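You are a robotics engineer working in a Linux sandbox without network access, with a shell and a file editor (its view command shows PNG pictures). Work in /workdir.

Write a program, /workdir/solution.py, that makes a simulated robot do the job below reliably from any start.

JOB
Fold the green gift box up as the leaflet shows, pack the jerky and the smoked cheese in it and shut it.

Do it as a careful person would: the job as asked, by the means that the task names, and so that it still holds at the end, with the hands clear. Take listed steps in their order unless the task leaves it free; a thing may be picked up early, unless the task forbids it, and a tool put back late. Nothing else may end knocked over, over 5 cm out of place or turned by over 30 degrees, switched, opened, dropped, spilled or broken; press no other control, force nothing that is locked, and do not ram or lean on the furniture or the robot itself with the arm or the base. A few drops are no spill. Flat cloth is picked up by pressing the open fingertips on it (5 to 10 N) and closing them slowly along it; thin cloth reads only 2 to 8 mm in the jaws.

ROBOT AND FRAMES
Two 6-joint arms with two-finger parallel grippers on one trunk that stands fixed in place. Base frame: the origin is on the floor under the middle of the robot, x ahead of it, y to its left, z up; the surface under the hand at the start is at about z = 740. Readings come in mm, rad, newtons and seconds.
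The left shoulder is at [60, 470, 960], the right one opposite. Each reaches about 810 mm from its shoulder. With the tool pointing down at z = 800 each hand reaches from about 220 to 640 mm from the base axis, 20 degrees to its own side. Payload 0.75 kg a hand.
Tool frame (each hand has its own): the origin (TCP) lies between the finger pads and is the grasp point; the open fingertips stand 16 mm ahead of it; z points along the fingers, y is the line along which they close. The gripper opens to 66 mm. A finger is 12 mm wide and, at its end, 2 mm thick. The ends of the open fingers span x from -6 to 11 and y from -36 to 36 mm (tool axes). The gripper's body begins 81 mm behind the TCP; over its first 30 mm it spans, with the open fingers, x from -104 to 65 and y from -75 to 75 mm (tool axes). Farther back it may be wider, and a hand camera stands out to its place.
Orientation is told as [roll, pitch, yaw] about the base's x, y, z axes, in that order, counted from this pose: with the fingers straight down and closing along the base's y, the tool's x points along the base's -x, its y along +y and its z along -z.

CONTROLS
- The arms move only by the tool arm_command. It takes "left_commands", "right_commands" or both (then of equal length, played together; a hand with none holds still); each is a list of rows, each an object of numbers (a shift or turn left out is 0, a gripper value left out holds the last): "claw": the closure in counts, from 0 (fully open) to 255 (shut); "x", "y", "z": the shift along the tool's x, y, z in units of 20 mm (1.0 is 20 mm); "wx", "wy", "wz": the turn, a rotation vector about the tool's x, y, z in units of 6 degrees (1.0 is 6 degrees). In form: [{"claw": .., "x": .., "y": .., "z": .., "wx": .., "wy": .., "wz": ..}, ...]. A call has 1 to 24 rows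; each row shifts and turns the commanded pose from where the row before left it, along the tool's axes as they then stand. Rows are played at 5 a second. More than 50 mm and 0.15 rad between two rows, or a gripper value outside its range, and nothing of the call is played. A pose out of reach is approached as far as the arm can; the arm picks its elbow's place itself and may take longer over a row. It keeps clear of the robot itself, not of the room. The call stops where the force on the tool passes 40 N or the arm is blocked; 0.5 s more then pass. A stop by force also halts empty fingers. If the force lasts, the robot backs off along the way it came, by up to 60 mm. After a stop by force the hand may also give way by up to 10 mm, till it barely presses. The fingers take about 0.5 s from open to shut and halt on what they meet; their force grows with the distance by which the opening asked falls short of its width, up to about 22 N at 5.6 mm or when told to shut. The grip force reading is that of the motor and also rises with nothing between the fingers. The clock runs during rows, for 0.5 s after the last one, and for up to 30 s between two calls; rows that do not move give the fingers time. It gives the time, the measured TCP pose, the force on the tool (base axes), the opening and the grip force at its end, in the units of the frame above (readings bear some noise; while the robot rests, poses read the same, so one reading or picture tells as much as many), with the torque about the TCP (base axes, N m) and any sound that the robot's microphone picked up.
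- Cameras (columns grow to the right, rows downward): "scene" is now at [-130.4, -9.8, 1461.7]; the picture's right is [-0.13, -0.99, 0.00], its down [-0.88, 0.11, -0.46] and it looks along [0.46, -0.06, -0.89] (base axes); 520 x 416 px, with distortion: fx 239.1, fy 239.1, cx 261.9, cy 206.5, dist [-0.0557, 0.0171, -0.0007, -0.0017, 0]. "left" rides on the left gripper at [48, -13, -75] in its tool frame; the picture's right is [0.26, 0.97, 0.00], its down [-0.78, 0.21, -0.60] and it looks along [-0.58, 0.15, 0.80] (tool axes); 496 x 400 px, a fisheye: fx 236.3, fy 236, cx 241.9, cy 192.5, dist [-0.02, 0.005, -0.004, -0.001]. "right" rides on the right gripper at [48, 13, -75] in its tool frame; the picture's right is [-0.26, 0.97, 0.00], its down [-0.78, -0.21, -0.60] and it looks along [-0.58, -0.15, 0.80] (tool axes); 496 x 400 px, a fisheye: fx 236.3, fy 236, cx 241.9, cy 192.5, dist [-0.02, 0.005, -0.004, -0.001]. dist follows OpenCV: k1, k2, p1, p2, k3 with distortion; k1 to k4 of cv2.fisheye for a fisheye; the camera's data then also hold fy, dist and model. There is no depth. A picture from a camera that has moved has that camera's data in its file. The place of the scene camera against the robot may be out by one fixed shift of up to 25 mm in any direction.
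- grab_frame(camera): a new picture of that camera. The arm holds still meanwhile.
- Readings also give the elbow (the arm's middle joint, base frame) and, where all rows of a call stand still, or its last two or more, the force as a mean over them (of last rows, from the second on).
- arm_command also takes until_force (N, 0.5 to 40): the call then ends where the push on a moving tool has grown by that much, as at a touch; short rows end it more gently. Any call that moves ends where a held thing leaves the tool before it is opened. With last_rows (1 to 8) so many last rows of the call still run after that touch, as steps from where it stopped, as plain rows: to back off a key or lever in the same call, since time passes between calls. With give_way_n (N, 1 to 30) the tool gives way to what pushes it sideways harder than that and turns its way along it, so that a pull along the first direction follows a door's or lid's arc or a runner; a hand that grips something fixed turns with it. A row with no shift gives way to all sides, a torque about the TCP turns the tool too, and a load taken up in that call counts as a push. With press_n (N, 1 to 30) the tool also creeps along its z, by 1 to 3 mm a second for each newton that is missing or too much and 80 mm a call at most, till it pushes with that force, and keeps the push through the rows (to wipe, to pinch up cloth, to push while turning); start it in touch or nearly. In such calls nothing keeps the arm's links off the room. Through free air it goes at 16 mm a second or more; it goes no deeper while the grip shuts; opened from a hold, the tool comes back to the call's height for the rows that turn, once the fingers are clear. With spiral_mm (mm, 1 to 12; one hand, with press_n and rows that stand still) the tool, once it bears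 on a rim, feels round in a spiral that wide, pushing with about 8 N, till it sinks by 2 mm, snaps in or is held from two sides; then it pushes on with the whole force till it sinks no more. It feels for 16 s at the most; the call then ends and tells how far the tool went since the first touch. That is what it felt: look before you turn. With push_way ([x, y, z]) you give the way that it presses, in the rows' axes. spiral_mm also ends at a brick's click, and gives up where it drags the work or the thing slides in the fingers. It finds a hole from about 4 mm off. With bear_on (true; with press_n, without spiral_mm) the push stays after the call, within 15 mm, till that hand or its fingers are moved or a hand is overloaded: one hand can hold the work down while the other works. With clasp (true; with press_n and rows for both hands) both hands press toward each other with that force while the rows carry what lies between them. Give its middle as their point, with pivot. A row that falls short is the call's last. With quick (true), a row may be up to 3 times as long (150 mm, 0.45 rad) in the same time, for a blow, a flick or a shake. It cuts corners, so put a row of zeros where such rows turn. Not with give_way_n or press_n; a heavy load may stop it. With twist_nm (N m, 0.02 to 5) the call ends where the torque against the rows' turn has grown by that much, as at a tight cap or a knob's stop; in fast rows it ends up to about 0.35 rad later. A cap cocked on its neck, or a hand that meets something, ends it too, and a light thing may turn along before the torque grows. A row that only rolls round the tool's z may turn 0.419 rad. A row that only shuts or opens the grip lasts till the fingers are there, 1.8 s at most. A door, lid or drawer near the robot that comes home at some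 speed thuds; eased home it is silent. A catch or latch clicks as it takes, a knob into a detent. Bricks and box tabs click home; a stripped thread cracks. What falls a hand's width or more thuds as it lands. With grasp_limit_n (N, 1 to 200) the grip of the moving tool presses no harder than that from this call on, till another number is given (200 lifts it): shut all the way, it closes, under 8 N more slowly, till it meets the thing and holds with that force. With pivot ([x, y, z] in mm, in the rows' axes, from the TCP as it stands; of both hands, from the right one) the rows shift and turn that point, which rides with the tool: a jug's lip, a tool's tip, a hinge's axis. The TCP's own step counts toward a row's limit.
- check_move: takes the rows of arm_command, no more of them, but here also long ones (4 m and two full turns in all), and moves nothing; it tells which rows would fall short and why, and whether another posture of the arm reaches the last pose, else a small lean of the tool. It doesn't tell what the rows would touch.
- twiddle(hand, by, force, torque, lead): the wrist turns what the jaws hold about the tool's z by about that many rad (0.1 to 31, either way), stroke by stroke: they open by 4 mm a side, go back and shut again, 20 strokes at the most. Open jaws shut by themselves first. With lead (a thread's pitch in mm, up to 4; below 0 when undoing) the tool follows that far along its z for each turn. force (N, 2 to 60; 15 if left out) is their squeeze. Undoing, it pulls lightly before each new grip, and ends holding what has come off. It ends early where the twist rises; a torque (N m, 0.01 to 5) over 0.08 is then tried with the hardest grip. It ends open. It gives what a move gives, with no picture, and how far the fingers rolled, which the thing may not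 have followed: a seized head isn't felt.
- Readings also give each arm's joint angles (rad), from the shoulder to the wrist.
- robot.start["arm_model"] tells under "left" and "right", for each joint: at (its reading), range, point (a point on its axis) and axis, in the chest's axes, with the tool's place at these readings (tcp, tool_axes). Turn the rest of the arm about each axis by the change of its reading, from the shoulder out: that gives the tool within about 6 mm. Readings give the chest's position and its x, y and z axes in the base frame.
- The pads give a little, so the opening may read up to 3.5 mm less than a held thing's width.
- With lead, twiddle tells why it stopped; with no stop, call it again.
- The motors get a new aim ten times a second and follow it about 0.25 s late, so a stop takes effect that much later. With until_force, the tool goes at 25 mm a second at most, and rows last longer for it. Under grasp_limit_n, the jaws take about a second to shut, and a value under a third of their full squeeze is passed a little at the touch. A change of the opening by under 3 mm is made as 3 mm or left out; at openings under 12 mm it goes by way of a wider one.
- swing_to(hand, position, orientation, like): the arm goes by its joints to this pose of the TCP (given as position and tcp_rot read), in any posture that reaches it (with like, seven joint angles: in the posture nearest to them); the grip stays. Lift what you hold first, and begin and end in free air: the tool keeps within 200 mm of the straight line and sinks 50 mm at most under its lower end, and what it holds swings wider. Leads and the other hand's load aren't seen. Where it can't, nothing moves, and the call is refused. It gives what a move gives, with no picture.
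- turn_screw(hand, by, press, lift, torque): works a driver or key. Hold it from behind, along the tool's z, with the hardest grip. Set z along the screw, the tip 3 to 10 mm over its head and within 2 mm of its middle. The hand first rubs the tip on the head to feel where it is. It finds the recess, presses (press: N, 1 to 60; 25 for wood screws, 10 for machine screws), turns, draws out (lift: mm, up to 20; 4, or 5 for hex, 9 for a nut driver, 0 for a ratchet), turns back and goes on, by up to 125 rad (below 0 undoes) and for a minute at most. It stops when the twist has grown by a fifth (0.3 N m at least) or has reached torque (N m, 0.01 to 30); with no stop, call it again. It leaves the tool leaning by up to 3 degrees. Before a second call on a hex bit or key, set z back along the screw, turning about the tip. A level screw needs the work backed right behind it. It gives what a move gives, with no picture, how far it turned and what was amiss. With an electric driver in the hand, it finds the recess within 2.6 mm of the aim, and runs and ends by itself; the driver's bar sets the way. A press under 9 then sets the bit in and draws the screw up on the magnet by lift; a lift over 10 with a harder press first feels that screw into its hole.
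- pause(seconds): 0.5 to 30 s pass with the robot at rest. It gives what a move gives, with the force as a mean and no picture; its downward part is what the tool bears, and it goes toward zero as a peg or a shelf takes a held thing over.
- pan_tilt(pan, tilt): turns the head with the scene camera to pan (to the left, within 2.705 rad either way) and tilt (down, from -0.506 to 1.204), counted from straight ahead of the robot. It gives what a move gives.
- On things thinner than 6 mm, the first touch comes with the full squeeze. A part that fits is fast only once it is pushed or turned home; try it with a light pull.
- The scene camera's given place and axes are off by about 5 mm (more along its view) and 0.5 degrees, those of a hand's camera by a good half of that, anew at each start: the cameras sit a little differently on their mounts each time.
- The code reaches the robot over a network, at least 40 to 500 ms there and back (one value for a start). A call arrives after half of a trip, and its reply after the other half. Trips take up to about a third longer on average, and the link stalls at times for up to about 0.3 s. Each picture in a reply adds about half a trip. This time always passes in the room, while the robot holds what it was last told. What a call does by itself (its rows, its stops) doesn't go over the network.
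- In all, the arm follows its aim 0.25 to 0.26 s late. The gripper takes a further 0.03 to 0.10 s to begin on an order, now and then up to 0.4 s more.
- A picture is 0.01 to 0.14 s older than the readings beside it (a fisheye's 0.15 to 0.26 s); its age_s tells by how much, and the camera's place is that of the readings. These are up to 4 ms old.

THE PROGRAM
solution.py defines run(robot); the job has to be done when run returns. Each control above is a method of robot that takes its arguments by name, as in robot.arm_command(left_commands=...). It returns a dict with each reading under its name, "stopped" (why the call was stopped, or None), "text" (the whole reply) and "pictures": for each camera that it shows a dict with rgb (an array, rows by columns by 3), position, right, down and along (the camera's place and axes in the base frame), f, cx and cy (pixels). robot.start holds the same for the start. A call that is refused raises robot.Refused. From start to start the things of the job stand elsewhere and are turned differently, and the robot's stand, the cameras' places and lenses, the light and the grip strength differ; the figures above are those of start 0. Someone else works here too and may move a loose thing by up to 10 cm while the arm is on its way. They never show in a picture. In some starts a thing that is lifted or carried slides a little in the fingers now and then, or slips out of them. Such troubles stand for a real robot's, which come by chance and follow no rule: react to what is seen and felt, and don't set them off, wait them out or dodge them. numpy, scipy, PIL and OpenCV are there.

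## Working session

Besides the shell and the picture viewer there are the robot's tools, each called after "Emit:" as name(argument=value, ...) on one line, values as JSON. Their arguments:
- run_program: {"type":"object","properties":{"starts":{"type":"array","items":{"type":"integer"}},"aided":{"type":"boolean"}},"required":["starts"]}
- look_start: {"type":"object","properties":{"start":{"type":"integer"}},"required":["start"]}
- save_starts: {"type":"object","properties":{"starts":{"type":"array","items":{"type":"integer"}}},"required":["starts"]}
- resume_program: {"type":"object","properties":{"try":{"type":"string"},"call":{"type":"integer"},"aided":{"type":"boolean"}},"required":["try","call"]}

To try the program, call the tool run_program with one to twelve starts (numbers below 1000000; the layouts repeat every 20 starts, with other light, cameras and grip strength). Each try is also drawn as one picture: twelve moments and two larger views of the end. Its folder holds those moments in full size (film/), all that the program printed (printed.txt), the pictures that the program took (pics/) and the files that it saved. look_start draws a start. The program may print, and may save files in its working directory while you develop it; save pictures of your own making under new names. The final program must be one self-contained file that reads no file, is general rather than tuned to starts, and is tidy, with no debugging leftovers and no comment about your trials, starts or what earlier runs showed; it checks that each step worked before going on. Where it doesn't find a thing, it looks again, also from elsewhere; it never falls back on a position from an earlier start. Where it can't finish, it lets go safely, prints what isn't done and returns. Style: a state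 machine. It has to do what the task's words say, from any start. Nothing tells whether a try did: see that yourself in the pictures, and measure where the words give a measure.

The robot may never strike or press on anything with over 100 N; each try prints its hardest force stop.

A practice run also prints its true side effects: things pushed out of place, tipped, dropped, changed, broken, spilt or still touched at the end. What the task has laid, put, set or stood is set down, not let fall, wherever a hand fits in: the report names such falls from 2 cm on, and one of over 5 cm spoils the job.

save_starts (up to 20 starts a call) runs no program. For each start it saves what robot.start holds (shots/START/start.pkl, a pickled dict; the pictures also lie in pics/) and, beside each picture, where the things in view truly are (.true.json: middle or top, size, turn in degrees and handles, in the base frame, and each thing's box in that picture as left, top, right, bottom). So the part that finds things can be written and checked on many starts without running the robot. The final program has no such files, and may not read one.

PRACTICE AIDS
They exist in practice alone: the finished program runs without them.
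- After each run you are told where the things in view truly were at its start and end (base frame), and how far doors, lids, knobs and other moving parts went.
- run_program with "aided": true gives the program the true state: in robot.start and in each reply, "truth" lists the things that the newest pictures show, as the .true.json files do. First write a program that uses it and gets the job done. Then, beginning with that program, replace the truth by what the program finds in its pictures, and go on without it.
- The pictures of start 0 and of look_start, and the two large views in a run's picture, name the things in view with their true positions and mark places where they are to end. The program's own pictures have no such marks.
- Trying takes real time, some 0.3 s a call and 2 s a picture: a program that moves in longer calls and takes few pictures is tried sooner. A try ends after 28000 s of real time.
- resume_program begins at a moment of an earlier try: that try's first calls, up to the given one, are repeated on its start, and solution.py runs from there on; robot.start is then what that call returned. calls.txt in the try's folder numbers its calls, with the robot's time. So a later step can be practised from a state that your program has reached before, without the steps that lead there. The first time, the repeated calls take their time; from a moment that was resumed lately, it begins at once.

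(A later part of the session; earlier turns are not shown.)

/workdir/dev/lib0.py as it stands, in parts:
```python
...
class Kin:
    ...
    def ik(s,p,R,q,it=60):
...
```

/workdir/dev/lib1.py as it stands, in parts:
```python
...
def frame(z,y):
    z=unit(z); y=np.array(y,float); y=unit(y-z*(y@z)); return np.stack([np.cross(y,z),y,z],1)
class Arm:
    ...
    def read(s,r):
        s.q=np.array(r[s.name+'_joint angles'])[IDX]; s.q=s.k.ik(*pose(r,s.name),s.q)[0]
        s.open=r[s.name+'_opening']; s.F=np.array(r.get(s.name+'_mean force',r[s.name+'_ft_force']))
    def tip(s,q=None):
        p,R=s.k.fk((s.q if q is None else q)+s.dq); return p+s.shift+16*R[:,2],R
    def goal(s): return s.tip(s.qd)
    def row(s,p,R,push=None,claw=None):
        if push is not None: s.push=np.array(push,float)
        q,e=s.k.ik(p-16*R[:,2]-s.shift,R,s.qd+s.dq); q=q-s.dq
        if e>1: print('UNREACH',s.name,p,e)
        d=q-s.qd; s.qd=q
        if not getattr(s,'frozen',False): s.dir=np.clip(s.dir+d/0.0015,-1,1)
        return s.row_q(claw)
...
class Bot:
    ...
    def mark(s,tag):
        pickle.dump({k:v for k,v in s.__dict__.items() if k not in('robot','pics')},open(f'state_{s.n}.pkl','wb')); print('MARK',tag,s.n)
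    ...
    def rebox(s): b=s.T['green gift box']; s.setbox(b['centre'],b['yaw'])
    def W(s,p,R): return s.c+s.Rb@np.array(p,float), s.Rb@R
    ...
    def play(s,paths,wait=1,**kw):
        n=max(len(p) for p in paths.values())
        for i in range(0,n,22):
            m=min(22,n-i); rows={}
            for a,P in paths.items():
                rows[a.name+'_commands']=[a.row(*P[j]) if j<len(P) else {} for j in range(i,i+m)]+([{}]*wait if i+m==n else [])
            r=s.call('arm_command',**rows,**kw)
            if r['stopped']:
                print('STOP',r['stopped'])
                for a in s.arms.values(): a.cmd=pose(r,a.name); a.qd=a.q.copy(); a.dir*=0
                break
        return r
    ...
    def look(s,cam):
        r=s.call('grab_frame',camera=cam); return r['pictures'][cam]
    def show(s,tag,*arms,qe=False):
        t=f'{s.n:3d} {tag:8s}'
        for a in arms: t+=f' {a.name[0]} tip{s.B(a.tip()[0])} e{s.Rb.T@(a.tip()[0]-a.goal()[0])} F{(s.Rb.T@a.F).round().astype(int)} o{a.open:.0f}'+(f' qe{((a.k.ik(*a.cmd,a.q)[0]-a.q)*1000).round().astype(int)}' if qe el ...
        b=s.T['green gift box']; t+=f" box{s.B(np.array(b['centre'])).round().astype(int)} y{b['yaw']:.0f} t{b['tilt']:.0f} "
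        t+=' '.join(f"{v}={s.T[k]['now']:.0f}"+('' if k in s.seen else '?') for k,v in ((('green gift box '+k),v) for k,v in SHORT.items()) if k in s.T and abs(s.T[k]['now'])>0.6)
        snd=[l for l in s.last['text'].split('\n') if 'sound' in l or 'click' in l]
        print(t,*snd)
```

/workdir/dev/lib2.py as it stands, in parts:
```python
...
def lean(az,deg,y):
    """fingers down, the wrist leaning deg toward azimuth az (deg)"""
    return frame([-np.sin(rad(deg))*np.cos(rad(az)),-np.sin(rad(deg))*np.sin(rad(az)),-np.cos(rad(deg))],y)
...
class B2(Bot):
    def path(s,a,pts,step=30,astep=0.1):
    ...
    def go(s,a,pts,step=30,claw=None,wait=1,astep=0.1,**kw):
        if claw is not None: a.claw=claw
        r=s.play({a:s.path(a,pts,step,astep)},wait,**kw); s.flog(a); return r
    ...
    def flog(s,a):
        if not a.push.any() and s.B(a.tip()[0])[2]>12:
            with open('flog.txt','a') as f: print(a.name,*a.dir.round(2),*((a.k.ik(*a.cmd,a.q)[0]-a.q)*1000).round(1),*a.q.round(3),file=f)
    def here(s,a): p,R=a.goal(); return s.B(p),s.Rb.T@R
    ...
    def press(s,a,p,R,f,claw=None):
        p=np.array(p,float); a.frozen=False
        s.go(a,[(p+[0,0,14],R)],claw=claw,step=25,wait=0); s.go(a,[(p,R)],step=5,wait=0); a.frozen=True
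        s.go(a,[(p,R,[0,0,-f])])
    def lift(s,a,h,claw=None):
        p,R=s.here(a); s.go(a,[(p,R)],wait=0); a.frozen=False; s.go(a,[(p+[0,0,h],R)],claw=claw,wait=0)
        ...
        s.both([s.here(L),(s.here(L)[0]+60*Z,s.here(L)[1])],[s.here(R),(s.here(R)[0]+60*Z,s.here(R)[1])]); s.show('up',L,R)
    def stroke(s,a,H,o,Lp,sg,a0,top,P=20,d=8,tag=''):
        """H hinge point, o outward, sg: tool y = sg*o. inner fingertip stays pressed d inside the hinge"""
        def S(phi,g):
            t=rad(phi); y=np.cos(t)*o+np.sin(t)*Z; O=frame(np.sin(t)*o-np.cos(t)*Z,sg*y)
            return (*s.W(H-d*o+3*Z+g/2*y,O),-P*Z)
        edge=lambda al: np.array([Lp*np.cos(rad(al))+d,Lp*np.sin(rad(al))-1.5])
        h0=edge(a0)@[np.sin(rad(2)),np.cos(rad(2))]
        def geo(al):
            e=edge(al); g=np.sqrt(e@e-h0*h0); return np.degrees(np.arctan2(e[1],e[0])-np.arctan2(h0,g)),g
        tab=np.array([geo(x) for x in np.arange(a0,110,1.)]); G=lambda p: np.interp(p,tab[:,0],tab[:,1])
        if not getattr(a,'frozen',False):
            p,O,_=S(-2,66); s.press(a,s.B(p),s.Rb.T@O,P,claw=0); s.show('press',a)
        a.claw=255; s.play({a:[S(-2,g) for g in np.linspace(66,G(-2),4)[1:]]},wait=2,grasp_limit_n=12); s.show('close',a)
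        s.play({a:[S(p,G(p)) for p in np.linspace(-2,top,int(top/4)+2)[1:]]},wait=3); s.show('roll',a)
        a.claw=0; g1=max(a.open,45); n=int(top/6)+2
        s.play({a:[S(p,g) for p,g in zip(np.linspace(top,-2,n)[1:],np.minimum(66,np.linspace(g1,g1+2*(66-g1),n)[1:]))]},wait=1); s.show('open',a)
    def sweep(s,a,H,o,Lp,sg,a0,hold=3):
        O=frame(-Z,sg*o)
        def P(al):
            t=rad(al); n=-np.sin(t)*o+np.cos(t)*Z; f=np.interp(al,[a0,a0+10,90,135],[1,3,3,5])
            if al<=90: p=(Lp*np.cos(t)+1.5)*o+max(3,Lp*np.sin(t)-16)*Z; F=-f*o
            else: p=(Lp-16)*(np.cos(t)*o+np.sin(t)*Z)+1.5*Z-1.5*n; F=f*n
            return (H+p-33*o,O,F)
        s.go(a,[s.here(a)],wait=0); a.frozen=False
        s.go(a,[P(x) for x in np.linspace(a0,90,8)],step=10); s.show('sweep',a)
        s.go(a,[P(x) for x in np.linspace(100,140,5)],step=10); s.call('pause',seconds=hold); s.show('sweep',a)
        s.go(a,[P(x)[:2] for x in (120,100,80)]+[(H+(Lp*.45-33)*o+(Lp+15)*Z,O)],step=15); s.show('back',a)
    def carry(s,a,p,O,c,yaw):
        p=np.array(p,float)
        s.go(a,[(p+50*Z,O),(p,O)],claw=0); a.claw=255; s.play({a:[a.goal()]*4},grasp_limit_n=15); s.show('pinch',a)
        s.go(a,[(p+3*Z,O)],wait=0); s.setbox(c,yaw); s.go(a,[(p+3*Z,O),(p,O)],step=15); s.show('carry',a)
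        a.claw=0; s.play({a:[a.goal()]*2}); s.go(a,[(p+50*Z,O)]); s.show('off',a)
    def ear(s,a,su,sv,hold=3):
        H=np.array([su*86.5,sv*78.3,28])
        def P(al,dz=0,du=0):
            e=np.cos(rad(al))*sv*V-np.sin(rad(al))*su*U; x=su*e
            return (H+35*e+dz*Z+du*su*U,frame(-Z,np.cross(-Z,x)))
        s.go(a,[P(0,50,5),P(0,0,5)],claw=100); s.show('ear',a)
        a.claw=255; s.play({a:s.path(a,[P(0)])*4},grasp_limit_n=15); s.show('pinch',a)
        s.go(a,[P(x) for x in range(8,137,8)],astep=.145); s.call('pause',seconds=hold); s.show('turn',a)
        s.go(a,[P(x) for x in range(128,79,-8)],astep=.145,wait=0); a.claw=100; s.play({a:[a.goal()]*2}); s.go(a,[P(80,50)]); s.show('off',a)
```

Emit:
run_program(starts=[0], aided=true)

```text
start 0: the program crashed; ended at 43 s after 15 calls; force stops 0; side effects: jerky box is still touched; jerky box right side is still touched; picture: runs/017_start0/film.png
truly, at the start (base frame, mm): green gift box middle [338.0, 16.0, 741.0], turned 1.0 degrees; jerky middle [381.0, -315.0, 750.0], turned 174.0 degrees; green gift box inside top [338.0, 17.0, 743.0], turned 1.0 degrees; smoked cheese middle [466.0, -228.0, 751.0], turned 161.0 degrees; green gift box left side middle [224.0, 14.0, 741.0], turned to -0.0 degrees (shut 90.0, open 0.0); green gift box back wall middle [336.0, 124.0, 741.0], turned to -0.0 degrees (shut 90.0, open 0.0); green gift box left back ear middle [223.0, 122.0, 741.0], turned to 0.0 degrees (shut 90.0, open 0.0); green gift box front wall middle [339.0, -93.0, 741.0], turned to -0.0 degrees (shut 90.0, open 0.0); green gift box left front ear middle [226.0, -93.0, 741.0], turned to -0.0 degrees (shut 90.0, open 0.0); condenser middle [408.0, -513.0, 748.0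], turned -90.0 degrees; green gift box wall top middle [340.0, -122.0, 741.0], turned to -0.0 degrees (shut 90.0, open 0.0); breaker points middle [333.0, -513.0, 748.0], turned -90.0 degrees; green gift box right side middle [451.0, 17.0, 741.0], turned to -0.0 degrees (shut 90.0, open 0.0); green gift box inner wall middle [340.0, -152.0, 741.0], turned to -0.0 degrees (shut 90.0, open 0.0); green gift box right back ear middle [449.0, 125.0, 741.0], turned to 0.0 degrees (shut 90.0, open 0.0); green gift box right front ear middle [452.0, -90.0, 741.0], turned to -0.0 degrees (shut 90.0, open 0.0)
truly, at the end (base frame, mm): green gift box middle [339.0, 168.0, 741.0], turned 2.0 degrees; jerky middle [381.0, -315.0, 750.0], turned 174.0 degrees; green gift box inside top [339.0, 170.0, 743.0], turned 2.0 degrees; smoked cheese middle [466.0, -228.0, 751.0], turned 161.0 degrees; green gift box right side middle [452.0, 171.0, 741.0], turned to -0.0 degrees (shut 90.0, open 0.0); green gift box front wall middle [342.0, 60.0, 742.0], turned to 0.0 degrees (shut 90.0, open 0.0); green gift box wall top middle [343.0, 30.0, 742.0], turned to 0.3 degrees (shut 90.0, open 0.0); green gift box right back ear middle [449.0, 278.0, 742.0], turned to 0.0 degrees (shut 90.0, open 0.0); green gift box inner wall middle [344.0, 0.0, 742.0], turned to -0.0 degrees (shut 90.0, open 0.0); green gift box right front ear middle [455.0, 63.0, 742.0], turned to 0.0 degrees (shut 90.0, open 0.0); green gift box left front ear middle [229.0, 57.0, 742.0], turned to 0.0 degrees (shut 90.0, open 0.0); green gift box back wall middle [336.0, 276.0, 741.0], turned to 0.0 degrees (shut 90.0, open 0.0); green gift box left side middle [226.0, 165.0, 742.0], turned to 0.0 degrees (shut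 90.0, open 0.0); green gift box right lid wing middle [435.0, 385.0, 742.0], turned to 0.0 degrees (shut 90.0, open 0.0); green gift box left back ear middle [223.0, 272.0, 742.0], turned to 0.0 degrees (shut 90.0, open 0.0); green gift box lid middle [333.0, 379.0, 742.0], turned to -0.0 degrees (shut 90.0, open 0.0)
truly, parts that move: green gift box left side turns from 90 (shut) to 0 (open) degrees: -0 at the start, -0 to -0 on the way, 0 at the end; green gift box back wall turns from 90 (shut) to 0 (open) degrees: -0 at the start, -0 to -0 on the way, 0 at the end; green gift box left back ear turns from 90 (shut) to 0 (open) degrees: 0 at the start, 0 to 0 on the way, 0 at the end; green gift box front wall turns from 90 (shut) to 0 (open) degrees: -0 at the start, -0 to -0 on the way, 0 at the end; green gift box left front ear turns from 90 (shut) to 0 (open) degrees: -0 at the start, -0 to -0 on the way, 0 at the end; green gift box wall top turns from 90 (shut) to 0 (open) degrees: -0 at the start, -0 to 0.3 on the way, 0.3 at the end; green gift box right side turns from 90 (shut) to 0 (open) degrees: -0 at the start, -0 to -0 on the way, -0 at the end; green gift box inner wall turns from 90 (shut) to 0 (open) degrees: -0 at the start, -0 to -0 on the way, -0 at the end
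412
UNREACH left [448.5 216.3 744.4] 166.32591261203828
UNREACH left [448.7 216.6 743.1] 183.65637468136842
UNREACH left [448.8 216.9 741.8] 200.80437277585494
UNREACH left [447.2 214.1 741.7] 19.650009800934495
UNREACH left [447.4 214.4 741.7] 38.952867395840016
UNREACH left [447.5 214.7 741.7] 57.92980311656286
UNREACH left [447.7 215.  741.7] 76.60502936398775
UNREACH left [447.9 215.2 741.7] 95.00360444229239
UNREACH left [448.  215.5 741.7] 113.14992167974194
UNREACH left [448.2 215.8 741.8] 131.06670044890052
UNREACH left [448.4 216.  741.8] 148.77434549068894
UNREACH left [448.5 216.3 741.8] 166.29055134636664
UNREACH left [448.7 216.6 741.8] 183.63004501447566
UNREACH left [448.8 216.9 741.8] 200.80437278014242
 13 press    l tip[107.6  40.4   2.7] e[-2.  -1.6  1.1] F[ 3 -1 24] o66 box[0 0 1] y2 t0 
UNREACH left [448.  216.8 741.9] 200.58162821618595
UNREACH left [447.2 216.8 741.9] 200.35847620468166
UNREACH left [446.5 216.8 741.9] 200.1349161811909
 14 close    l tip[99.7 26.5  2.6] e[ -7.5 -15.6   0.9] F[ 4 -6 19] o33 box[0 0 1] y2 t0 
UNREACH left [446.4 216.8 743.9] 187.95234880031418
UNREACH left [446.2 216.8 745.9] 173.3837493893475
UNREACH left [445.9 216.8 747.8] 156.12534553908395
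UNREACH left [445.4 216.7 749.7] 135.93972451592404
UNREACH left [444.7 216.7 751.6] 112.68309132887853
UNREACH left [444.  216.7 753.4] 86.18711271723949
UNREACH left [443.1 216.7 755.1] 55.86473007295391
Traceback (most recent call last):
  File "solution.py", line 11, in run
    b.stroke(L,H,o,53.2,sg,0,24); b.stroke(L,H,o,53.2,sg,11,38); b.mark('strokes')
    ~~~~~~~~^^^^^^^^^^^^^^^^^^^^
  File "/workdir/dev/lib2.py", line 62, in stroke
    s.play({a:[S(p,G(p)) for p in np.linspace(-2,top,int(top/4)+2)[1:]]},wait=3); s.show('roll',a)
    ~~~~~~^^^^^^^^^^^^^^^^^^^^^^^^^^^^^^^^^^^^^^^^^^^^^^^^^^^^^^^^^^^^^^^^^^^^^^
  File "/workdir/dev/lib1.py", line 68, in play
    r=s.call('arm_command',**rows,**kw)
  File "/workdir/dev/lib1.py", line 57, in call
    r=getattr(s.robot,f)(**kw); s.n+=1; s.truth(r)
Refused: row 7 steps farther than a row can; nothing moved
```

```bash
cd /workdir && cat >> dev/lib2.py <<'E'
    def solve(s,a,p,R):
        best=None
        for roll in (0,-2,2):
            d=p-a.k.pt[0]; q0=a.k.at.copy(); p0=a.k.p-a.k.pt[0]
            q0[0]+=(np.arctan2(d[1],d[0])-np.arctan2(p0[1],p0[0]))*a.k.ax[0][2]; q0[1:]=[0.3,1.3,0,1.5,roll]
            q0[1:3]=a.k.at[1:3]; q0[4]=a.k.at[4]
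            q,e=a.k.ik(p-16*R[:,2]-a.shift,R,q0,100); c=e*10+abs(q[3])
            if best is None or c<best[0]: best=(c,q-a.dq,e)
        return best[1:]
    def tpath(s,a,p,R,claw=None):
        p,R=s.W(p,R); q1,e=s.solve(a,p,R); p0,R0_=a.goal()
        if e>1: print('NOIK',p,e)
        T=np.linspace(0,1,41); Rs=[a.tip(a.qd+(q1-a.qd)*t)[1] for t in T]
        ang=max(np.linalg.norm(Rot.from_matrix(A.T@B_).as_rotvec()) for A,B_ in zip(Rs,Rs[1:]))*40
        n=int(max(ang/0.125,np.linalg.norm(p-p0)/40))+1
        return [(p0+(p-p0)*t,a.tip(a.qd+(q1-a.qd)*t)[1],np.zeros(3),a.claw if claw is None else claw) for t in np.arange(1,n+1)/n]
    def travel(s,a,p,R,claw=None,wait=1):
        r=s.play({a:s.tpath(a,p,R,claw)},wait); s.flog(a); return r
E
python3 - <<'E'
s=open('/workdir/dev/lib1.py').read()
s=s.replace("if e>1: print('UNREACH',s.name,p,e)","if e>8: raise RuntimeError(f'UNREACH {s.name} {p} {e}')")
open('/workdir/dev/lib1.py','w').write(s)
s=open('/workdir/dev/lib2.py').read()
s=s.replace("s.go(a,[(p+50*Z,O),(p,O)],claw=0); a.claw=255","s.travel(a,p+50*Z,O,0); s.go(a,[(p,O)]); a.claw=255")
s=s.replace("s.go(a,[P(0,50,5),P(0,0,5)],claw=100)","s.travel(a,*P(0,50,5),100); s.go(a,[P(0,0,5)])")
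open('/workdir/dev/lib2.py','w').write(s)
E
echo "017_start0 5" > dev/resume.txt
cat > solution.py <<'E'
import sys; sys.path.insert(0,'/workdir/dev')
from lib2 import *
def run(robot):
    b=B2(robot,pickle.load(open('/workdir/dev/cal0.pkl','rb'))); L,R=b.L,b.R
    Hd=lean(-100,35,V)
    for su in (1,-1):
        o=su*U; H=o*86.5+45*V; sg=su
        b.travel(L,H+25*o+90*Z,frame(-Z,sg*o),0)
        b.travel(R,[0,-55,70],Hd); b.press(R,[0,-55,3],Hd,18); b.show('hold',R); b.rebox()
        b.stroke(L,H,o,53.2,sg,0,24); b.stroke(L,H,o,53.2,sg,11,38); b.mark('strokes')
        b.sweep(L,H,o,53.2,sg,25); b.lift(R,60); b.rebox(); b.mark('side')
        if su==1: b.travel(R,[0,-130,70],Hd); b.carry(L,[89,30,28],frame(-Z,U),[368,170],0); b.rebox(); b.mark('carried')
    b.look('left')
E
ls runs/017_start0; cat runs/017_start0/printed.txt | head -8
```

```text
calls.txt
film
film.png
flog.txt
pics
printed.txt
solution.py
state_5.pkl
  2 press    l tip[ -2.2 198.5   2.7] e[-2.2 -1.5 -0.3] F[-1  0 12] o0 r tip[   3.1 -111.3    6.1] e[ 3.1 -1.3  3.1] F[-5 -5 19] o0 box[2 3 2] y1 t0 
  3 drag     l tip[ -6.1 199.8   2.6] e[-3.8  1.3 -0.2] F[ 4 -5  3] o0 r tip[  10.4 -114.6    6.3] e[ 7.3 -3.4  0.2] F[ -3 -16  19] o0 box[ 10 -11   2] y1 t0 
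  5 up       l tip[ -0.4 194.7  63.5] e[ 1.8 -3.9  0.8] F[-1  0 -6] o0 r tip[   5.7 -115.    58.4] e[ 2.6 -3.8 -7.7] F[ 1 -2 -6] o0 box[ 10 -10   2] y1 t0 
MARK dragged 5
UNREACH left [406.4 267.5 820.6] 7.9531058002525965
UNREACH left [410.3 262.4 821.5] 26.037101097952096
UNREACH left [414.1 257.4 822.3] 43.92144187449857
UNREACH left [418.  252.3 823.2] 61.65186657601645
```

Emit:
resume_program(try="017_start0", call=5, aided=true)

```text
start 0: the program ran to its end; ended at 121 s after 51 calls; force stops 0; side effects: none; picture: runs/018_start0/film.png
truly, at the start (base frame, mm): green gift box middle [338.0, 16.0, 741.0], turned 1.0 degrees; jerky middle [381.0, -315.0, 750.0], turned 174.0 degrees; green gift box inside top [338.0, 17.0, 743.0], turned 1.0 degrees; smoked cheese middle [466.0, -228.0, 751.0], turned 161.0 degrees; green gift box left side middle [224.0, 14.0, 741.0], turned to -0.0 degrees (shut 90.0, open 0.0); green gift box back wall middle [336.0, 124.0, 741.0], turned to -0.0 degrees (shut 90.0, open 0.0); green gift box left back ear middle [223.0, 122.0, 741.0], turned to 0.0 degrees (shut 90.0, open 0.0); green gift box front wall middle [339.0, -93.0, 741.0], turned to -0.0 degrees (shut 90.0, open 0.0); green gift box left front ear middle [226.0, -93.0, 741.0], turned to -0.0 degrees (shut 90.0, open 0.0); condenser middle [408.0, -513.0, 748.0], turned -90.0 degrees; green gift box wall top middle [340.0, -122.0, 741.0], turned to -0.0 degrees (shut 90.0, open 0.0); breaker points middle [333.0, -513.0, 748.0], turned -90.0 degrees; green gift box right side middle [451.0, 17.0, 741.0], turned to -0.0 degrees (shut 90.0, open 0.0); green gift box inner wall middle [340.0, -152.0, 741.0], turned to -0.0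 degrees (shut 90.0, open 0.0); green gift box right back ear middle [449.0, 125.0, 741.0], turned to 0.0 degrees (shut 90.0, open 0.0); green gift box right front ear middle [452.0, -90.0, 741.0], turned to -0.0 degrees (shut 90.0, open 0.0)
truly, at the end (base frame, mm): green gift box middle [380.0, 166.0, 742.0], turned 0.0 degrees; jerky middle [381.0, -315.0, 750.0], turned 174.0 degrees; green gift box inside top [380.0, 168.0, 743.0], turned 0.0 degrees; smoked cheese middle [466.0, -228.0, 751.0], turned 161.0 degrees; green gift box front wall middle [379.0, 58.0, 742.0], turned to 0.2 degrees (shut 90.0, open 0.0); green gift box wall top middle [379.0, 28.0, 742.0], turned to 0.3 degrees (shut 90.0, open 0.0); green gift box left side middle [267.0, 167.0, 745.0], turned to 7.8 degrees (shut 90.0, open 0.0); green gift box right front ear middle [472.0, 58.0, 767.0], turned to -0.8 degrees (shut 90.0, open 0.0); green gift box left back ear middle [268.0, 274.0, 745.0], turned to 0.3 degrees (shut 90.0, open 0.0); green gift box inner wall middle [379.0, -2.0, 742.0], turned to 0.0 degrees (shut 90.0, open 0.0); green gift box right side middle [472.0, 165.0, 768.0], turned to 77.5 degrees (shut 90.0, open 0.0); green gift box left front ear middle [266.0, 59.0, 745.0], turned to 0.2 degrees (shut 90.0, open 0.0); green gift box back wall middle [380.0, 274.0, 742.0], turned to -0.0 degrees (shut 90.0, open 0.0); green gift box left lid wing middle [279.0, 381.0, 742.0], turned to 0.1 degrees (shut 90.0, open 0.0); green gift box right back ear middle [473.0, 273.0, 767.0], turned to -0.8 degrees (shut 90.0, open 0.0); green gift box lid middle [381.0, 377.0, 741.0], turned to 0.0 degrees (shut 90.0, open 0.0)
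truly, parts that move: green gift box left side turns from 90 (shut) to 0 (open) degrees: -0 at the start, -0 to 25.9 on the way, 7.8 at the end; green gift box back wall turns from 90 (shut) to 0 (open) degrees: -0 at the start, -0.3 to -0 on the way, -0 at the end; green gift box left back ear turns from 90 (shut) to 0 (open) degrees: 0 at the start, 0 to 0.3 on the way, 0.3 at the end; green gift box front wall turns from 90 (shut) to 0 (open) degrees: -0 at the start, -0 to 0.2 on the way, 0.2 at the end; green gift box left front ear turns from 90 (shut) to 0 (open) degrees: -0 at the start, -0 to 0.2 on the way, 0.2 at the end; green gift box wall top turns from 90 (shut) to 0 (open) degrees: -0 at the start, -0 to 0.3 on the way, 0.3 at the end; green gift box right side turns from 90 (shut) to 0 (open) degrees: -0 at the start, -0 to 137 on the way, 77.5 at the end; green gift box inner wall turns from 90 (shut) to 0 (open) degrees: -0 at the start, -0 to -0 on the way, 0 at the end
y2 t0 
 15 roll     l tip[106.9  41.9  14.3] e[ 1.2 -3.1 -0.9] F[ 5 -4 18] o53 box[-1  0  1] y2 t0 Rs=28
 16 open     l tip[112.6  44.5   1.5] e[ 1.1 -0.5 -0.3] F[-1  3 21] o65 box[-2  0  1] y2 t0 Rs=10
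 17 close    l tip[107.7  44.3   1.2] e[-0.7 -0.7 -0.8] F[ 2  0 24] o55 box[-2  0  1] y2 t0 Rs=10
 18 roll     l tip[104.1  43.5  18.6] e[ 3.6 -1.5 -1.6] F[ 6  0 22] o49 box[-2  0  1] y2 t0 Rs=50
 19 open     l tip[112.4  44.2   1.2] e[ 0.9 -0.8 -0.6] F[ 1  2 20] o65 box[-2  0  1] y2 t0 Rs=21
MARK strokes 19
 21 sweep    l tip[51.6 42.1 37.8] e[-3.4 -2.9  0.6] F[11 -6 -3] o66 box[-2  0  1] y2 t0 Rs=90
 23 sweep    l tip[22.9 41.5 27.9] e[-3.1 -3.5  1.4] F[ 7 -2  5] o66 box[-2  0  1] y3 t0 Rs=137 RFe=-5 RBe=-5
 24 back     l tip[77.3 42.7 67.6] e[-0.1 -2.3 -0.6] F[-1  0 -6] o66 box[-2  0  1] y3 t0 Rs=78 RFe=-1 RBe=-1
MARK side 26
 30 pinch    l tip[84.4 27.2 25.9] e[-4.6 -2.8 -2.1] F[0 0 4] o2 box[-3  0  1] y2 t0 Rs=88 RFe=-1 RBe=-1
 32 carry    l tip[86.4 27.5 26.4] e[-2.6 -2.5 -1.6] F[-8  4  2] o2 box[ 1 -2  2] y0 t0 Rs=89 RFe=-1 RBe=-1
 34 off      l tip[87.7 28.5 77. ] e[-1.3 -1.5 -1. ] F[ 0 -1 -6] o66 box[ 1 -2  2] y0 t0 Rs=78 RFe=-1 RBe=-1
MARK carried 34
 39 hold     r tip[  0.  -52.7   4.2] e[0.  2.3 1.2] F[ 5 10 19] o0 box[1 2 1] y0 t0 Rs=78 RFe=-1 RBe=-1
 42 press    l tip[-111.6   42.3    2. ] e[-0.1 -2.7  0.1] F[1 0 4] o66 box[0 0 1] y0 t0 Rs=78 RFe=-1 RBe=-1
 43 close    l tip[-114.1   42.4    2.2] e[-5.  -2.6  0.2] F[-4  2  9] o54 box[0 0 1] y0 t0 Ls=1 Rs=78 RFe=-1 RBe=-1
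 44 roll     l tip[-112.4   42.2   13.6] e[-6.7 -2.8 -1.5] F[-14  12  17] o50 box[0 0 1] y0 t0 Ls=26 Rs=78 RFe=-1 RBe=-1
 45 open     l tip[-120.    41.     2.1] e[-8.5 -4.   0.3] F[-6 -2 15] o64 box[ 0 -1  1] y0 t0 Ls=7 Rs=78 RFe=-1 RBe=-1
 46 close    l tip[-114.5   41.6    2.1] e[-6.  -3.4  0.1] F[-6  2 10] o50 box[ 0 -1  1] y0 t0 Ls=8 Rs=78 RFe=-1 RBe=-1
 47 roll     l tip[-106.5   34.    17.7] e[ -6.  -11.   -2.5] F[-22  16  17] o23 box[10 -8  1] y0 t0 Ls=12 Rs=78 RFe=-1 RBe=-1
 48 open     l tip[-116.9   34.1    1.8] e[ -5.4 -10.9  -0. ] F[-2 -8  8] o65 box[10 -9  1] y0 t0 Ls=1 Rs=78 RFe=-1 RBe=-1
MARK strokes 48
 50 sweep    l tip[-40.5  36.3  50.3] e[14.5 -8.7 13.1] F[-6  5  2] o66 box[10 -9  1] y0 t0 Ls=8 Rs=78 RFe=-1 RBe=-1
 52 sweep    l tip[-11.8  36.9  37.1] e[14.2 -8.1 10.5] F[-6  4  3] o66 box[10 -9  1] y0 t0 Ls=8 Rs=78 RFe=-1 RBe=-1
 53 back     l tip[-73.   36.5  79.3] e[ 4.4 -8.5 11.1] F[ 6 -6 -3] o66 box[10 -8  1] y0 t0 Ls=8 Rs=78 RFe=-1 RBe=-1
MARK side 55
```

```bash
cd /workdir && sed -n 40,46p runs/018_start0/calls.txt | cut -c1-400; head -8 runs/018_start0/printed.txt; python3 - <<'E'
import pickle,sys; sys.path.insert(0,'dev')
from lib2 import *
st=pickle.load(open('runs/018_start0/state_48.pkl','rb')); print(st['last']['text']); L=st['arms']['left']; print(L.cmd, L.q, L.dir, L.dq, L.shift)
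E
```

```text
40 84.0 s arm_command
41 85.3 s arm_command
42 86.8 s arm_command
43 93.2 s arm_command
44 95.9 s arm_command
45 97.8 s arm_command
46 99.5 s arm_command
 10 hold     r tip[  4.8 -55.1   4.4] e[ 4.8 -0.1  1.4] F[-2 -2 20] o0 box[2 3 1] y2 t0 
 13 press    l tip[109.4  41.5   0.9] e[-2.1 -3.5 -0.9] F[-4  1 22] o66 box[0 0 1] y2 t0 
 14 close    l tip[107.7  41.4   0.9] e[-1.4 -3.6 -1. ] F[ 5 -4 23] o60 box[0 0 1] y2 t0 
 15 roll     l tip[106.9  41.9  14.3] e[ 1.2 -3.1 -0.9] F[ 5 -4 18] o53 box[-1  0  1] y2 t0 Rs=28
 16 open     l tip[112.6  44.5   1.5] e[ 1.1 -0.5 -0.3] F[-1  3 21] o65 box[-2  0  1] y2 t0 Rs=10
 17 close    l tip[107.7  44.3   1.2] e[-0.7 -0.7 -0.8] F[ 2  0 24] o55 box[-2  0  1] y2 t0 Rs=10
 18 roll     l tip[104.1  43.5  18.6] e[ 3.6 -1.5 -1.6] F[ 6  0 22] o49 box[-2  0  1] y2 t0 Rs=50
 19 open     l tip[112.4  44.2   1.2] e[ 0.9 -0.8 -0.6] F[ 1  2 20] o65 box[-2  0  1] y2 t0 Rs=21
clock: 105.1
left_position: [253.7, 201.1, 757.7]
left_tcp_rot: [0.049, 0.005, -1.68]
left_ft_force: [-1.5, -7.9, 7.7]
left_wrist_torque: [0.11, -0.18, -0.08]
left_opening: 64.6
left_grip_force: 0.0
left_joint angles: [0.97, 0.396, 0.0, 2.201, -0.082, 0.518, -0.641]
left_elbow: [155.8, 329.2, 1214.0]
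right_position: [377.4, 97.8, 757.3]
right_tcp_rot: [0.581, -0.155, 0.031]
right_ft_force: [3.3, -0.8, 23.9]
right_wrist_torque: [0.08, 0.49, -0.09]
right_opening: 0.0
right_grip_force: 17.2
right_joint angles: [0.998, 0.998, 0.0, 1.094, 0.426, 0.522, 0.604]
right_elbow: [214.0, -230.9, 1072.0]
left joints allow a turn about the tool's z of: [2.443, -3.665]
chest position: [-0.4, -0.3, 960.0]
chest axes: [[1.0, 0.0, 0.0005], [0.0, 1.0, 0.0003], [-0.0005, -0.0003, 1.0]]
head pan, tilt: [-0.127, 1.087]
(array([248.6, 224.5, 744.8]), array([[ 0.1,  1. ,  0. ],
       [ 1. , -0.1,  0.1],
       [ 0.1,  0. , -1. ]])) [ 1.   0.4  2.2 -0.1  0.5 -0.6] [ 1.  1.  1. -1. -1.  1.] [-0. -0.  0.  0. -0.  0.] [-2.5  0.8  0.4]
```

```bash
cd /workdir && echo "018_start0 26" > dev/resume.txt
cat > solution.py <<'E'
import sys; sys.path.insert(0,'/workdir/dev')
from lib2 import *
def run(robot):
    b=B2(robot,pickle.load(open('/workdir/dev/cal0.pkl','rb'))); L,R=b.L,b.R
    Hd=lean(-100,35,V)
    b.travel(R,[0,-130,70],Hd); b.carry(L,[89,30,28],frame(-Z,U),[383,170],0); b.rebox(); b.mark('carried')
    su=-1; o=su*U; H=o*86.5+45*V; sg=su
    b.travel(L,H+25*o+90*Z,frame(-Z,sg*o),0)
    b.travel(R,[0,-55,70],Hd); b.press(R,[0,-55,3],Hd,18); b.show('hold',R); b.rebox()
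    b.stroke(L,H,o,53.2,sg,0,24); b.stroke(L,H,o,53.2,sg,11,38); b.mark('strokes')
    b.sweep(L,H,o,53.2,sg,25); b.lift(R,60); b.rebox(); b.mark('side')
    b.travel(R,[0,-165,70],Hd); b.carry(L,[-89,30,28],frame(-Z,U),[345,170],0); b.rebox(); b.mark('carried')
    for su in (1,-1):
        b.travel(R,[-su*45,-165,50],Hd); b.press(R,[-su*45,-165,3],Hd,18); b.show('hold',R)
        for sv in (-1,1): b.rebox(); b.ear(L,su,sv)
        b.lift(R,50); b.mark('ears')
    b.travel(L,[0,60,170],frame([0,-.2,-1],U),0); b.look('left')
E
```

```text
(no output)
```

Emit:
resume_program(try="018_start0", call=26, aided=true)

```text
start 0: the program crashed; ended at 98 s after 20 calls; force stops 1, the hardest at 42 N; side effects: jerky box is still touched; picture: runs/019_start0/film.png
truly, at the start (base frame, mm): green gift box middle [338.0, 16.0, 741.0], turned 1.0 degrees; jerky middle [381.0, -315.0, 750.0], turned 174.0 degrees; green gift box inside top [338.0, 17.0, 743.0], turned 1.0 degrees; smoked cheese middle [466.0, -228.0, 751.0], turned 161.0 degrees; green gift box left side middle [224.0, 14.0, 741.0], turned to -0.0 degrees (shut 90.0, open 0.0); green gift box back wall middle [336.0, 124.0, 741.0], turned to -0.0 degrees (shut 90.0, open 0.0); green gift box left back ear middle [223.0, 122.0, 741.0], turned to 0.0 degrees (shut 90.0, open 0.0); green gift box front wall middle [339.0, -93.0, 741.0], turned to -0.0 degrees (shut 90.0, open 0.0); green gift box left front ear middle [226.0, -93.0, 741.0], turned to -0.0 degrees (shut 90.0, open 0.0); condenser middle [408.0, -513.0, 748.0], turned -90.0 degrees; green gift box wall top middle [340.0, -122.0, 741.0], turned to -0.0 degrees (shut 90.0, open 0.0); breaker points middle [333.0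, -513.0, 748.0], turned -90.0 degrees; green gift box right side middle [451.0, 17.0, 741.0], turned to -0.0 degrees (shut 90.0, open 0.0); green gift box inner wall middle [340.0, -152.0, 741.0], turned to -0.0 degrees (shut 90.0, open 0.0); green gift box right back ear middle [449.0, 125.0, 741.0], turned to 0.0 degrees (shut 90.0, open 0.0); green gift box right front ear middle [452.0, -90.0, 741.0], turned to -0.0 degrees (shut 90.0, open 0.0)
truly, at the end (base frame, mm): green gift box middle [386.0, 169.0, 741.0], turned 0.0 degrees; jerky middle [381.0, -315.0, 750.0], turned 174.0 degrees; green gift box inside top [386.0, 171.0, 743.0], turned 0.0 degrees; smoked cheese middle [466.0, -228.0, 751.0], turned 161.0 degrees; green gift box front wall middle [386.0, 61.0, 742.0], turned to 0.0 degrees (shut 90.0, open 0.0); green gift box left side middle [273.0, 169.0, 746.0], turned to 9.2 degrees (shut 90.0, open 0.0); green gift box left back ear middle [273.0, 276.0, 746.0], turned to 0.4 degrees (shut 90.0, open 0.0); green gift box wall top middle [386.0, 31.0, 742.0], turned to 0.3 degrees (shut 90.0, open 0.0); green gift box inner wall middle [386.0, 2.0, 742.0], turned to -0.0 degrees (shut 90.0, open 0.0); green gift box right front ear middle [478.0, 62.0, 767.0], turned to -0.8 degrees (shut 90.0, open 0.0); green gift box right side middle [478.0, 169.0, 768.0], turned to 77.9 degrees (shut 90.0, open 0.0); green gift box left front ear middle [273.0, 61.0, 746.0], turned to 0.3 degrees (shut 90.0, open 0.0); green gift box back wall middle [385.0, 277.0, 742.0], turned to 0.0 degrees (shut 90.0, open 0.0); green gift box left lid wing middle [283.0, 384.0, 742.0], turned to 0.1 degrees (shut 90.0, open 0.0); green gift box lid middle [385.0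, 380.0, 741.0], turned to -0.0 degrees (shut 90.0, open 0.0); green gift box right back ear middle [478.0, 277.0, 767.0], turned to -0.8 degrees (shut 90.0, open 0.0)
truly, parts that move: green gift box left side turns from 90 (shut) to 0 (open) degrees: -0 at the start, -0 to 29.5 on the way, 9.2 at the end; green gift box back wall turns from 90 (shut) to 0 (open) degrees: -0 at the start, -0.5 to 0.1 on the way, 0 at the end; green gift box left back ear turns from 90 (shut) to 0 (open) degrees: 0 at the start, 0 to 0.4 on the way, 0.4 at the end; green gift box front wall turns from 90 (shut) to 0 (open) degrees: -0 at the start, -0 to -0 on the way, 0 at the end; green gift box left front ear turns from 90 (shut) to 0 (open) degrees: -0 at the start, -0 to 0.3 on the way, 0.3 at the end; green gift box wall top turns from 90 (shut) to 0 (open) degrees: -0 at the start, -0 to 0.3 on the way, 0.3 at the end; green gift box right side turns from 90 (shut) to 0 (open) degrees: -0 at the start, -0 to 137 on the way, 77.9 at the end; green gift box inner wall turns from 90 (shut) to 0 (open) degrees: -0 at the start, -0 to -0 on the way, -0 at the end
 30 pinch    l tip[84.7 28.4 25.1] e[-4.3 -1.6 -2.9] F[-2  2  3] o2 box[-1 -1  1] y3 t0 Rs=89 RFe=-1 RBe=-1
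 32 carry    l tip[87.1 27.1 25.9] e[-1.9 -2.9 -2.1] F[-7  4  2] o2 box[ 1 -3  2] y0 t0 Rs=89 RFe=-1 RBe=-1
 34 off      l tip[87.7 28.3 76.5] e[-1.3 -1.7 -1.5] F[ 2 -3 -5] o66 box[ 2 -3  2] y0 t0 Rs=78 RFe=-1 RBe=-1
MARK carried 34
 39 hold     r tip[  1.  -54.    4.2] e[1.  1.  1.2] F[-1 -2 18] o0 box[1 3 1] y0 t0 Rs=78 RFe=-1 RBe=-1
 42 press    l tip[-112.5   42.6    1.8] e[-1.  -2.4 -0.1] F[-2  3 19] o66 box[ 0 -1  1] y0 t0 Rs=78 RFe=-1 RBe=-1
 43 close    l tip[-110.6   42.6    1.9] e[-1.5 -2.4 -0.1] F[ 0  1 16] o61 box[ 0 -1  1] y0 t0 Rs=78 RFe=-1 RBe=-1
 44 roll     l tip[-106.9   42.7   14.9] e[-1.1 -2.3 -0.2] F[-9  9 31] o59 box[ 0 -1  1] y0 t0 Ls=30 Rs=78 RFe=-1 RBe=-1
STOP stopped in row 1 (left hand): the force on the tool passed its limit at 42 N (the readings are from after the stop); the commanded pose is now the measured one
 45 open     l tip[-109.8   42.8   16.4] e[0. 0. 0.] F[-1  2  3] o64 box[ 0 -1  1] y0 t0 Ls=9 Rs=78 RFe=-1 RBe=-1
Traceback (most recent call last):
  File "solution.py", line 10, in run
    b.stroke(L,H,o,53.2,sg,0,24); b.stroke(L,H,o,53.2,sg,11,38); b.mark('strokes')
                                  ~~~~~~~~^^^^^^^^^^^^^^^^^^^^^
  File "/workdir/dev/lib2.py", line 61, in stroke
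    a.claw=255; s.play({a:[S(-2,g) for g in np.linspace(66,G(-2),4)[1:]]},wait=2,grasp_limit_n=12); s.show('close',a)
                ~~~~~~^^^^^^^^^^^^^^^^^^^^^^^^^^^^^^^^^^^^^^^^^^^^^^^^^^^^^^^^^^^^^^^^^^^^^^^^^^^^
  File "/workdir/dev/lib1.py", line 68, in play
    r=s.call('arm_command',**rows,**kw)
  File "/workdir/dev/lib1.py", line 57, in call
    r=getattr(s.robot,f)(**kw); s.n+=1; s.truth(r)
Refused: row 1 steps farther than a row can; nothing moved
```

```bash
cd /workdir && python3 - <<'E'
s=open('/workdir/dev/lib2.py').read()
s=s.replace("s.go(a,[(p,R)],step=5,wait=0); a.frozen=True\n","s.go(a,[(p,R)],step=5,wait=0); a.frozen=True; a.dir=a.dir*0.3\n")
s=s.replace("P=20,d=8,tag=''","P=20,d=7,tag=''")
s=s.replace("grasp_limit_n=12); s.show('close',a)","grasp_limit_n=10); s.show('close',a)")
old=s[s.index("        a.claw=0; g1=max(a.open,45)"):s.index("    def sweep")]
new="""        s.play({a:[(*a.goal(),-f*Z) for f in (12,4)]},wait=0); a.claw=0; a.frozen=False
        s.play({a:[(S(p,66)[0]+min(8,4+4*i)*Z,S(p,66)[1],0*Z) for i,p in enumerate(np.linspace(top,-2,int(top/6)+2))]},wait=0); s.show('open',a)
"""
s=s.replace(old,new)
s=s.replace("s.go(a,[(p+[0,0,14],R)],claw=claw,step=25,wait=0); s.go","if s.here(a)[0][2]>p[2]+15: s.go(a,[(p+[0,0,14],R)],claw=claw,step=25,wait=0)\n        s.go")
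s=s.replace("s.go(a,[s.here(a)],wait=0); a.frozen=False\n        s.go(a,[P(x)","a.frozen=False\n        s.go(a,[P(x)")
open('/workdir/dev/lib2.py','w').write(s)
s=open('/workdir/dev/lib1.py').read()
s=s.replace("a.dir*=0\n","a.dir*=0; a.push=np.zeros(3); a.frozen=False\n")
open('/workdir/dev/lib1.py','w').write(s)
s=open('/workdir/solution.py').read()
s=s.replace("    b.travel(R,[0,-130,70],Hd); b.carry(L,[89,30,28],frame(-Z,U),[383,170],0); b.rebox(); b.mark('carried')\n","")
open('/workdir/solution.py','w').write(s)
E
echo "019_start0 34" > dev/resume.txt
```

```text
(no output)
```

Emit:
resume_program(try="019_start0", call=34, aided=true)

```text
start 0: the program crashed; ended at 150 s after 38 calls; force stops 1, the hardest at 40 N; side effects: jerky box inner is still touched; picture: runs/020_start0/film.png
truly, at the start (base frame, mm): green gift box middle [338.0, 16.0, 741.0], turned 1.0 degrees; jerky middle [381.0, -315.0, 750.0], turned 174.0 degrees; green gift box inside top [338.0, 17.0, 743.0], turned 1.0 degrees; smoked cheese middle [466.0, -228.0, 751.0], turned 161.0 degrees; green gift box left side middle [224.0, 14.0, 741.0], turned to -0.0 degrees (shut 90.0, open 0.0); green gift box back wall middle [336.0, 124.0, 741.0], turned to -0.0 degrees (shut 90.0, open 0.0); green gift box left back ear middle [223.0, 122.0, 741.0], turned to 0.0 degrees (shut 90.0, open 0.0); green gift box front wall middle [339.0, -93.0, 741.0], turned to -0.0 degrees (shut 90.0, open 0.0); green gift box left front ear middle [226.0, -93.0, 741.0], turned to -0.0 degrees (shut 90.0, open 0.0); condenser middle [408.0, -513.0, 748.0], turned -90.0 degrees; green gift box wall top middle [340.0, -122.0, 741.0], turned to -0.0 degrees (shut 90.0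, open 0.0); breaker points middle [333.0, -513.0, 748.0], turned -90.0 degrees; green gift box right side middle [451.0, 17.0, 741.0], turned to -0.0 degrees (shut 90.0, open 0.0); green gift box inner wall middle [340.0, -152.0, 741.0], turned to -0.0 degrees (shut 90.0, open 0.0); green gift box right back ear middle [449.0, 125.0, 741.0], turned to 0.0 degrees (shut 90.0, open 0.0); green gift box right front ear middle [452.0, -90.0, 741.0], turned to -0.0 degrees (shut 90.0, open 0.0)
truly, at the end (base frame, mm): green gift box middle [403.0, 160.0, 742.0], turned -1.0 degrees; jerky middle [381.0, -315.0, 750.0], turned 174.0 degrees; green gift box inside top [403.0, 162.0, 743.0], turned -1.0 degrees; smoked cheese middle [466.0, -228.0, 751.0], turned 161.0 degrees; green gift box inner wall middle [399.0, -7.0, 741.0], turned to 0.0 degrees (shut 90.0, open 0.0); green gift box wall top middle [399.0, 22.0, 741.0], turned to 0.0 degrees (shut 90.0, open 0.0); green gift box right front ear middle [493.0, 50.0, 767.0], turned to -0.8 degrees (shut 90.0, open 0.0); green gift box front wall middle [400.0, 52.0, 742.0], turned to -0.0 degrees (shut 90.0, open 0.0); green gift box left front ear middle [288.0, 55.0, 750.0], turned to 0.3 degrees (shut 90.0, open 0.0); gift box leaflet middle [598.0, 36.0, 873.0], turned -91.0 degrees; green gift box right side middle [495.0, 158.0, 768.0], turned to 77.6 degrees (shut 90.0, open 0.0); green gift box left side middle [291.0, 163.0, 750.0], turned to 17.9 degrees (shut 90.0, open 0.0); green gift box right back ear middle [498.0, 265.0, 767.0], turned to -0.8 degrees (shut 90.0, open 0.0); green gift box back wall middle [405.0, 268.0, 742.0], turned to -0.1 degrees (shut 90.0, open 0.0); green gift box left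 back ear middle [294.0, 270.0, 750.0], turned to 0.4 degrees (shut 90.0, open 0.0); green gift box right lid wing middle [510.0, 372.0, 742.0], turned to 0.0 degrees (shut 90.0, open 0.0)
truly, parts that move: green gift box left side turns from 90 (shut) to 0 (open) degrees: -0 at the start, -0 to 28.6 on the way, 17.9 at the end; green gift box back wall turns from 90 (shut) to 0 (open) degrees: -0 at the start, -0.5 to 0.1 on the way, -0.1 at the end; green gift box left back ear turns from 90 (shut) to 0 (open) degrees: 0 at the start, 0 to 0.4 on the way, 0.4 at the end; green gift box front wall turns from 90 (shut) to 0 (open) degrees: -0 at the start, -0 to 0.3 on the way, -0 at the end; green gift box left front ear turns from 90 (shut) to 0 (open) degrees: -0 at the start, -0 to 0.3 on the way, 0.3 at the end; green gift box wall top turns from 90 (shut) to 0 (open) degrees: -0 at the start, -0 to 0.3 on the way, 0 at the end; green gift box right side turns from 90 (shut) to 0 (open) degrees: -0 at the start, -0 to 88.9 on the way, 77.6 at the end; green gift box inner wall turns from 90 (shut) to 0 (open) degrees: -0 at the start, -0 to -0 on the way, 0 at the end
7 box[ 1 -1  1] y0 t0 Ls=10 Rs=78 RFe=-1 RBe=-1
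STOP stopped in row 12 (left hand): the force on the tool passed its limit at 40 N (the readings are from after the stop) (hand on the other arm); the commanded pose is now the measured one
 50 roll     l tip[-106.2   36.8   20.6] e[0. 0. 0.] F[-22  18  29] o58 box[ 6 -6  1] y1 t0 Ls=16 Rs=78 RFe=-1 RBe=-1
 52 open     l tip[-110.1   46.1   11.1] e[2.4 1.1 1.2] F[ 5 -5 -5] o66 box[ 8 -6  2] y1 t0 Ls=16 Rs=78 RFe=-1 RBe=-1
MARK strokes 52
 53 sweep    l tip[-45.2  47.5  38.7] e[9.8 2.5 1.5] F[-7  5  2] o66 box[18 -7  2] y-1 t0 Ls=18 Rs=78 RFe=-1 RBe=-1
 55 sweep    l tip[-16.7  49.5  26.4] e[ 9.3  4.5 -0.1] F[-6  4  3] o66 box[18 -7  2] y-1 t0 Ls=18 Rs=78 RFe=-1 RBe=-1
 56 back     l tip[-77.2  45.9  68.1] e[ 0.3  0.9 -0.1] F[ 7 -4 -4] o66 box[18 -7  2] y-1 t0 Ls=18 Rs=78 RFe=-1 RBe=-1
MARK side 58
 62 pinch    l tip[-90.1  33.4  26.5] e[-1.1  3.4 -1.5] F[0 0 2] o0 box[0 0 2] y-1 t0 Ls=18 Rs=78 RFe=-1 RBe=-1
 64 carry    l tip[-88.3  32.5  26.4] e[ 0.7  2.5 -1.6] F[ 2 -2  3] o0 box[ 58 -10   2] y-1 t0 Ls=18 Rs=78 RFe=-1 RBe=-1?
 66 off      l tip[-88.7  30.5  78.7] e[0.3 0.5 0.7] F[ 1  0 -5] o66 box[ 58 -10   2] y-1 t0 Ls=18 Rs=78 RFe=-1 RBe=-1?
MARK carried 66
 70 hold     r tip[ -47.4 -161.9    4.6] e[-2.4  3.1  1.6] F[ 2  2 13] o0 box[0 0 2] y-1 t0 Ls=18 Rs=78 RFe=-1 RBe=-1?
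NOIK [492.5  45.1 818. ] 16.65207667774129
Traceback (most recent call last):
  File "solution.py", line 14, in run
    for sv in (-1,1): b.rebox(); b.ear(L,su,sv)
                                 ~~~~~^^^^^^^^^
  File "/workdir/dev/lib2.py", line 87, in ear
    s.travel(a,*P(0,50,5),100); s.go(a,[P(0,0,5)]); s.show('ear',a)
                                ~~~~^^^^^^^^^^^^^^
  File "/workdir/dev/lib2.py", line 20, in go
    r=s.play({a:s.path(a,pts,step,astep)},wait,**kw); s.flog(a); return r
  File "/workdir/dev/lib1.py", line 67, in play
    rows[a.name+'_commands']=[a.row(*P[j]) if j<len(P) else {} for j in range(i,i+m)]+([{}]*wait if i+m==n else [])
                              ~~~~~^^^^^^^
  File "/workdir/dev/lib1.py", line 23, in row
    if e>8: raise RuntimeError(f'UNREACH {s.name} {p} {e}')
            ^^^^^^^^^^^^^^^^^^^^^^^^^^^^^^^^^^^^^^^^^^^^^^^
RuntimeError: UNREACH left [492.5  45.1 768. ] 46.34279034430831
```

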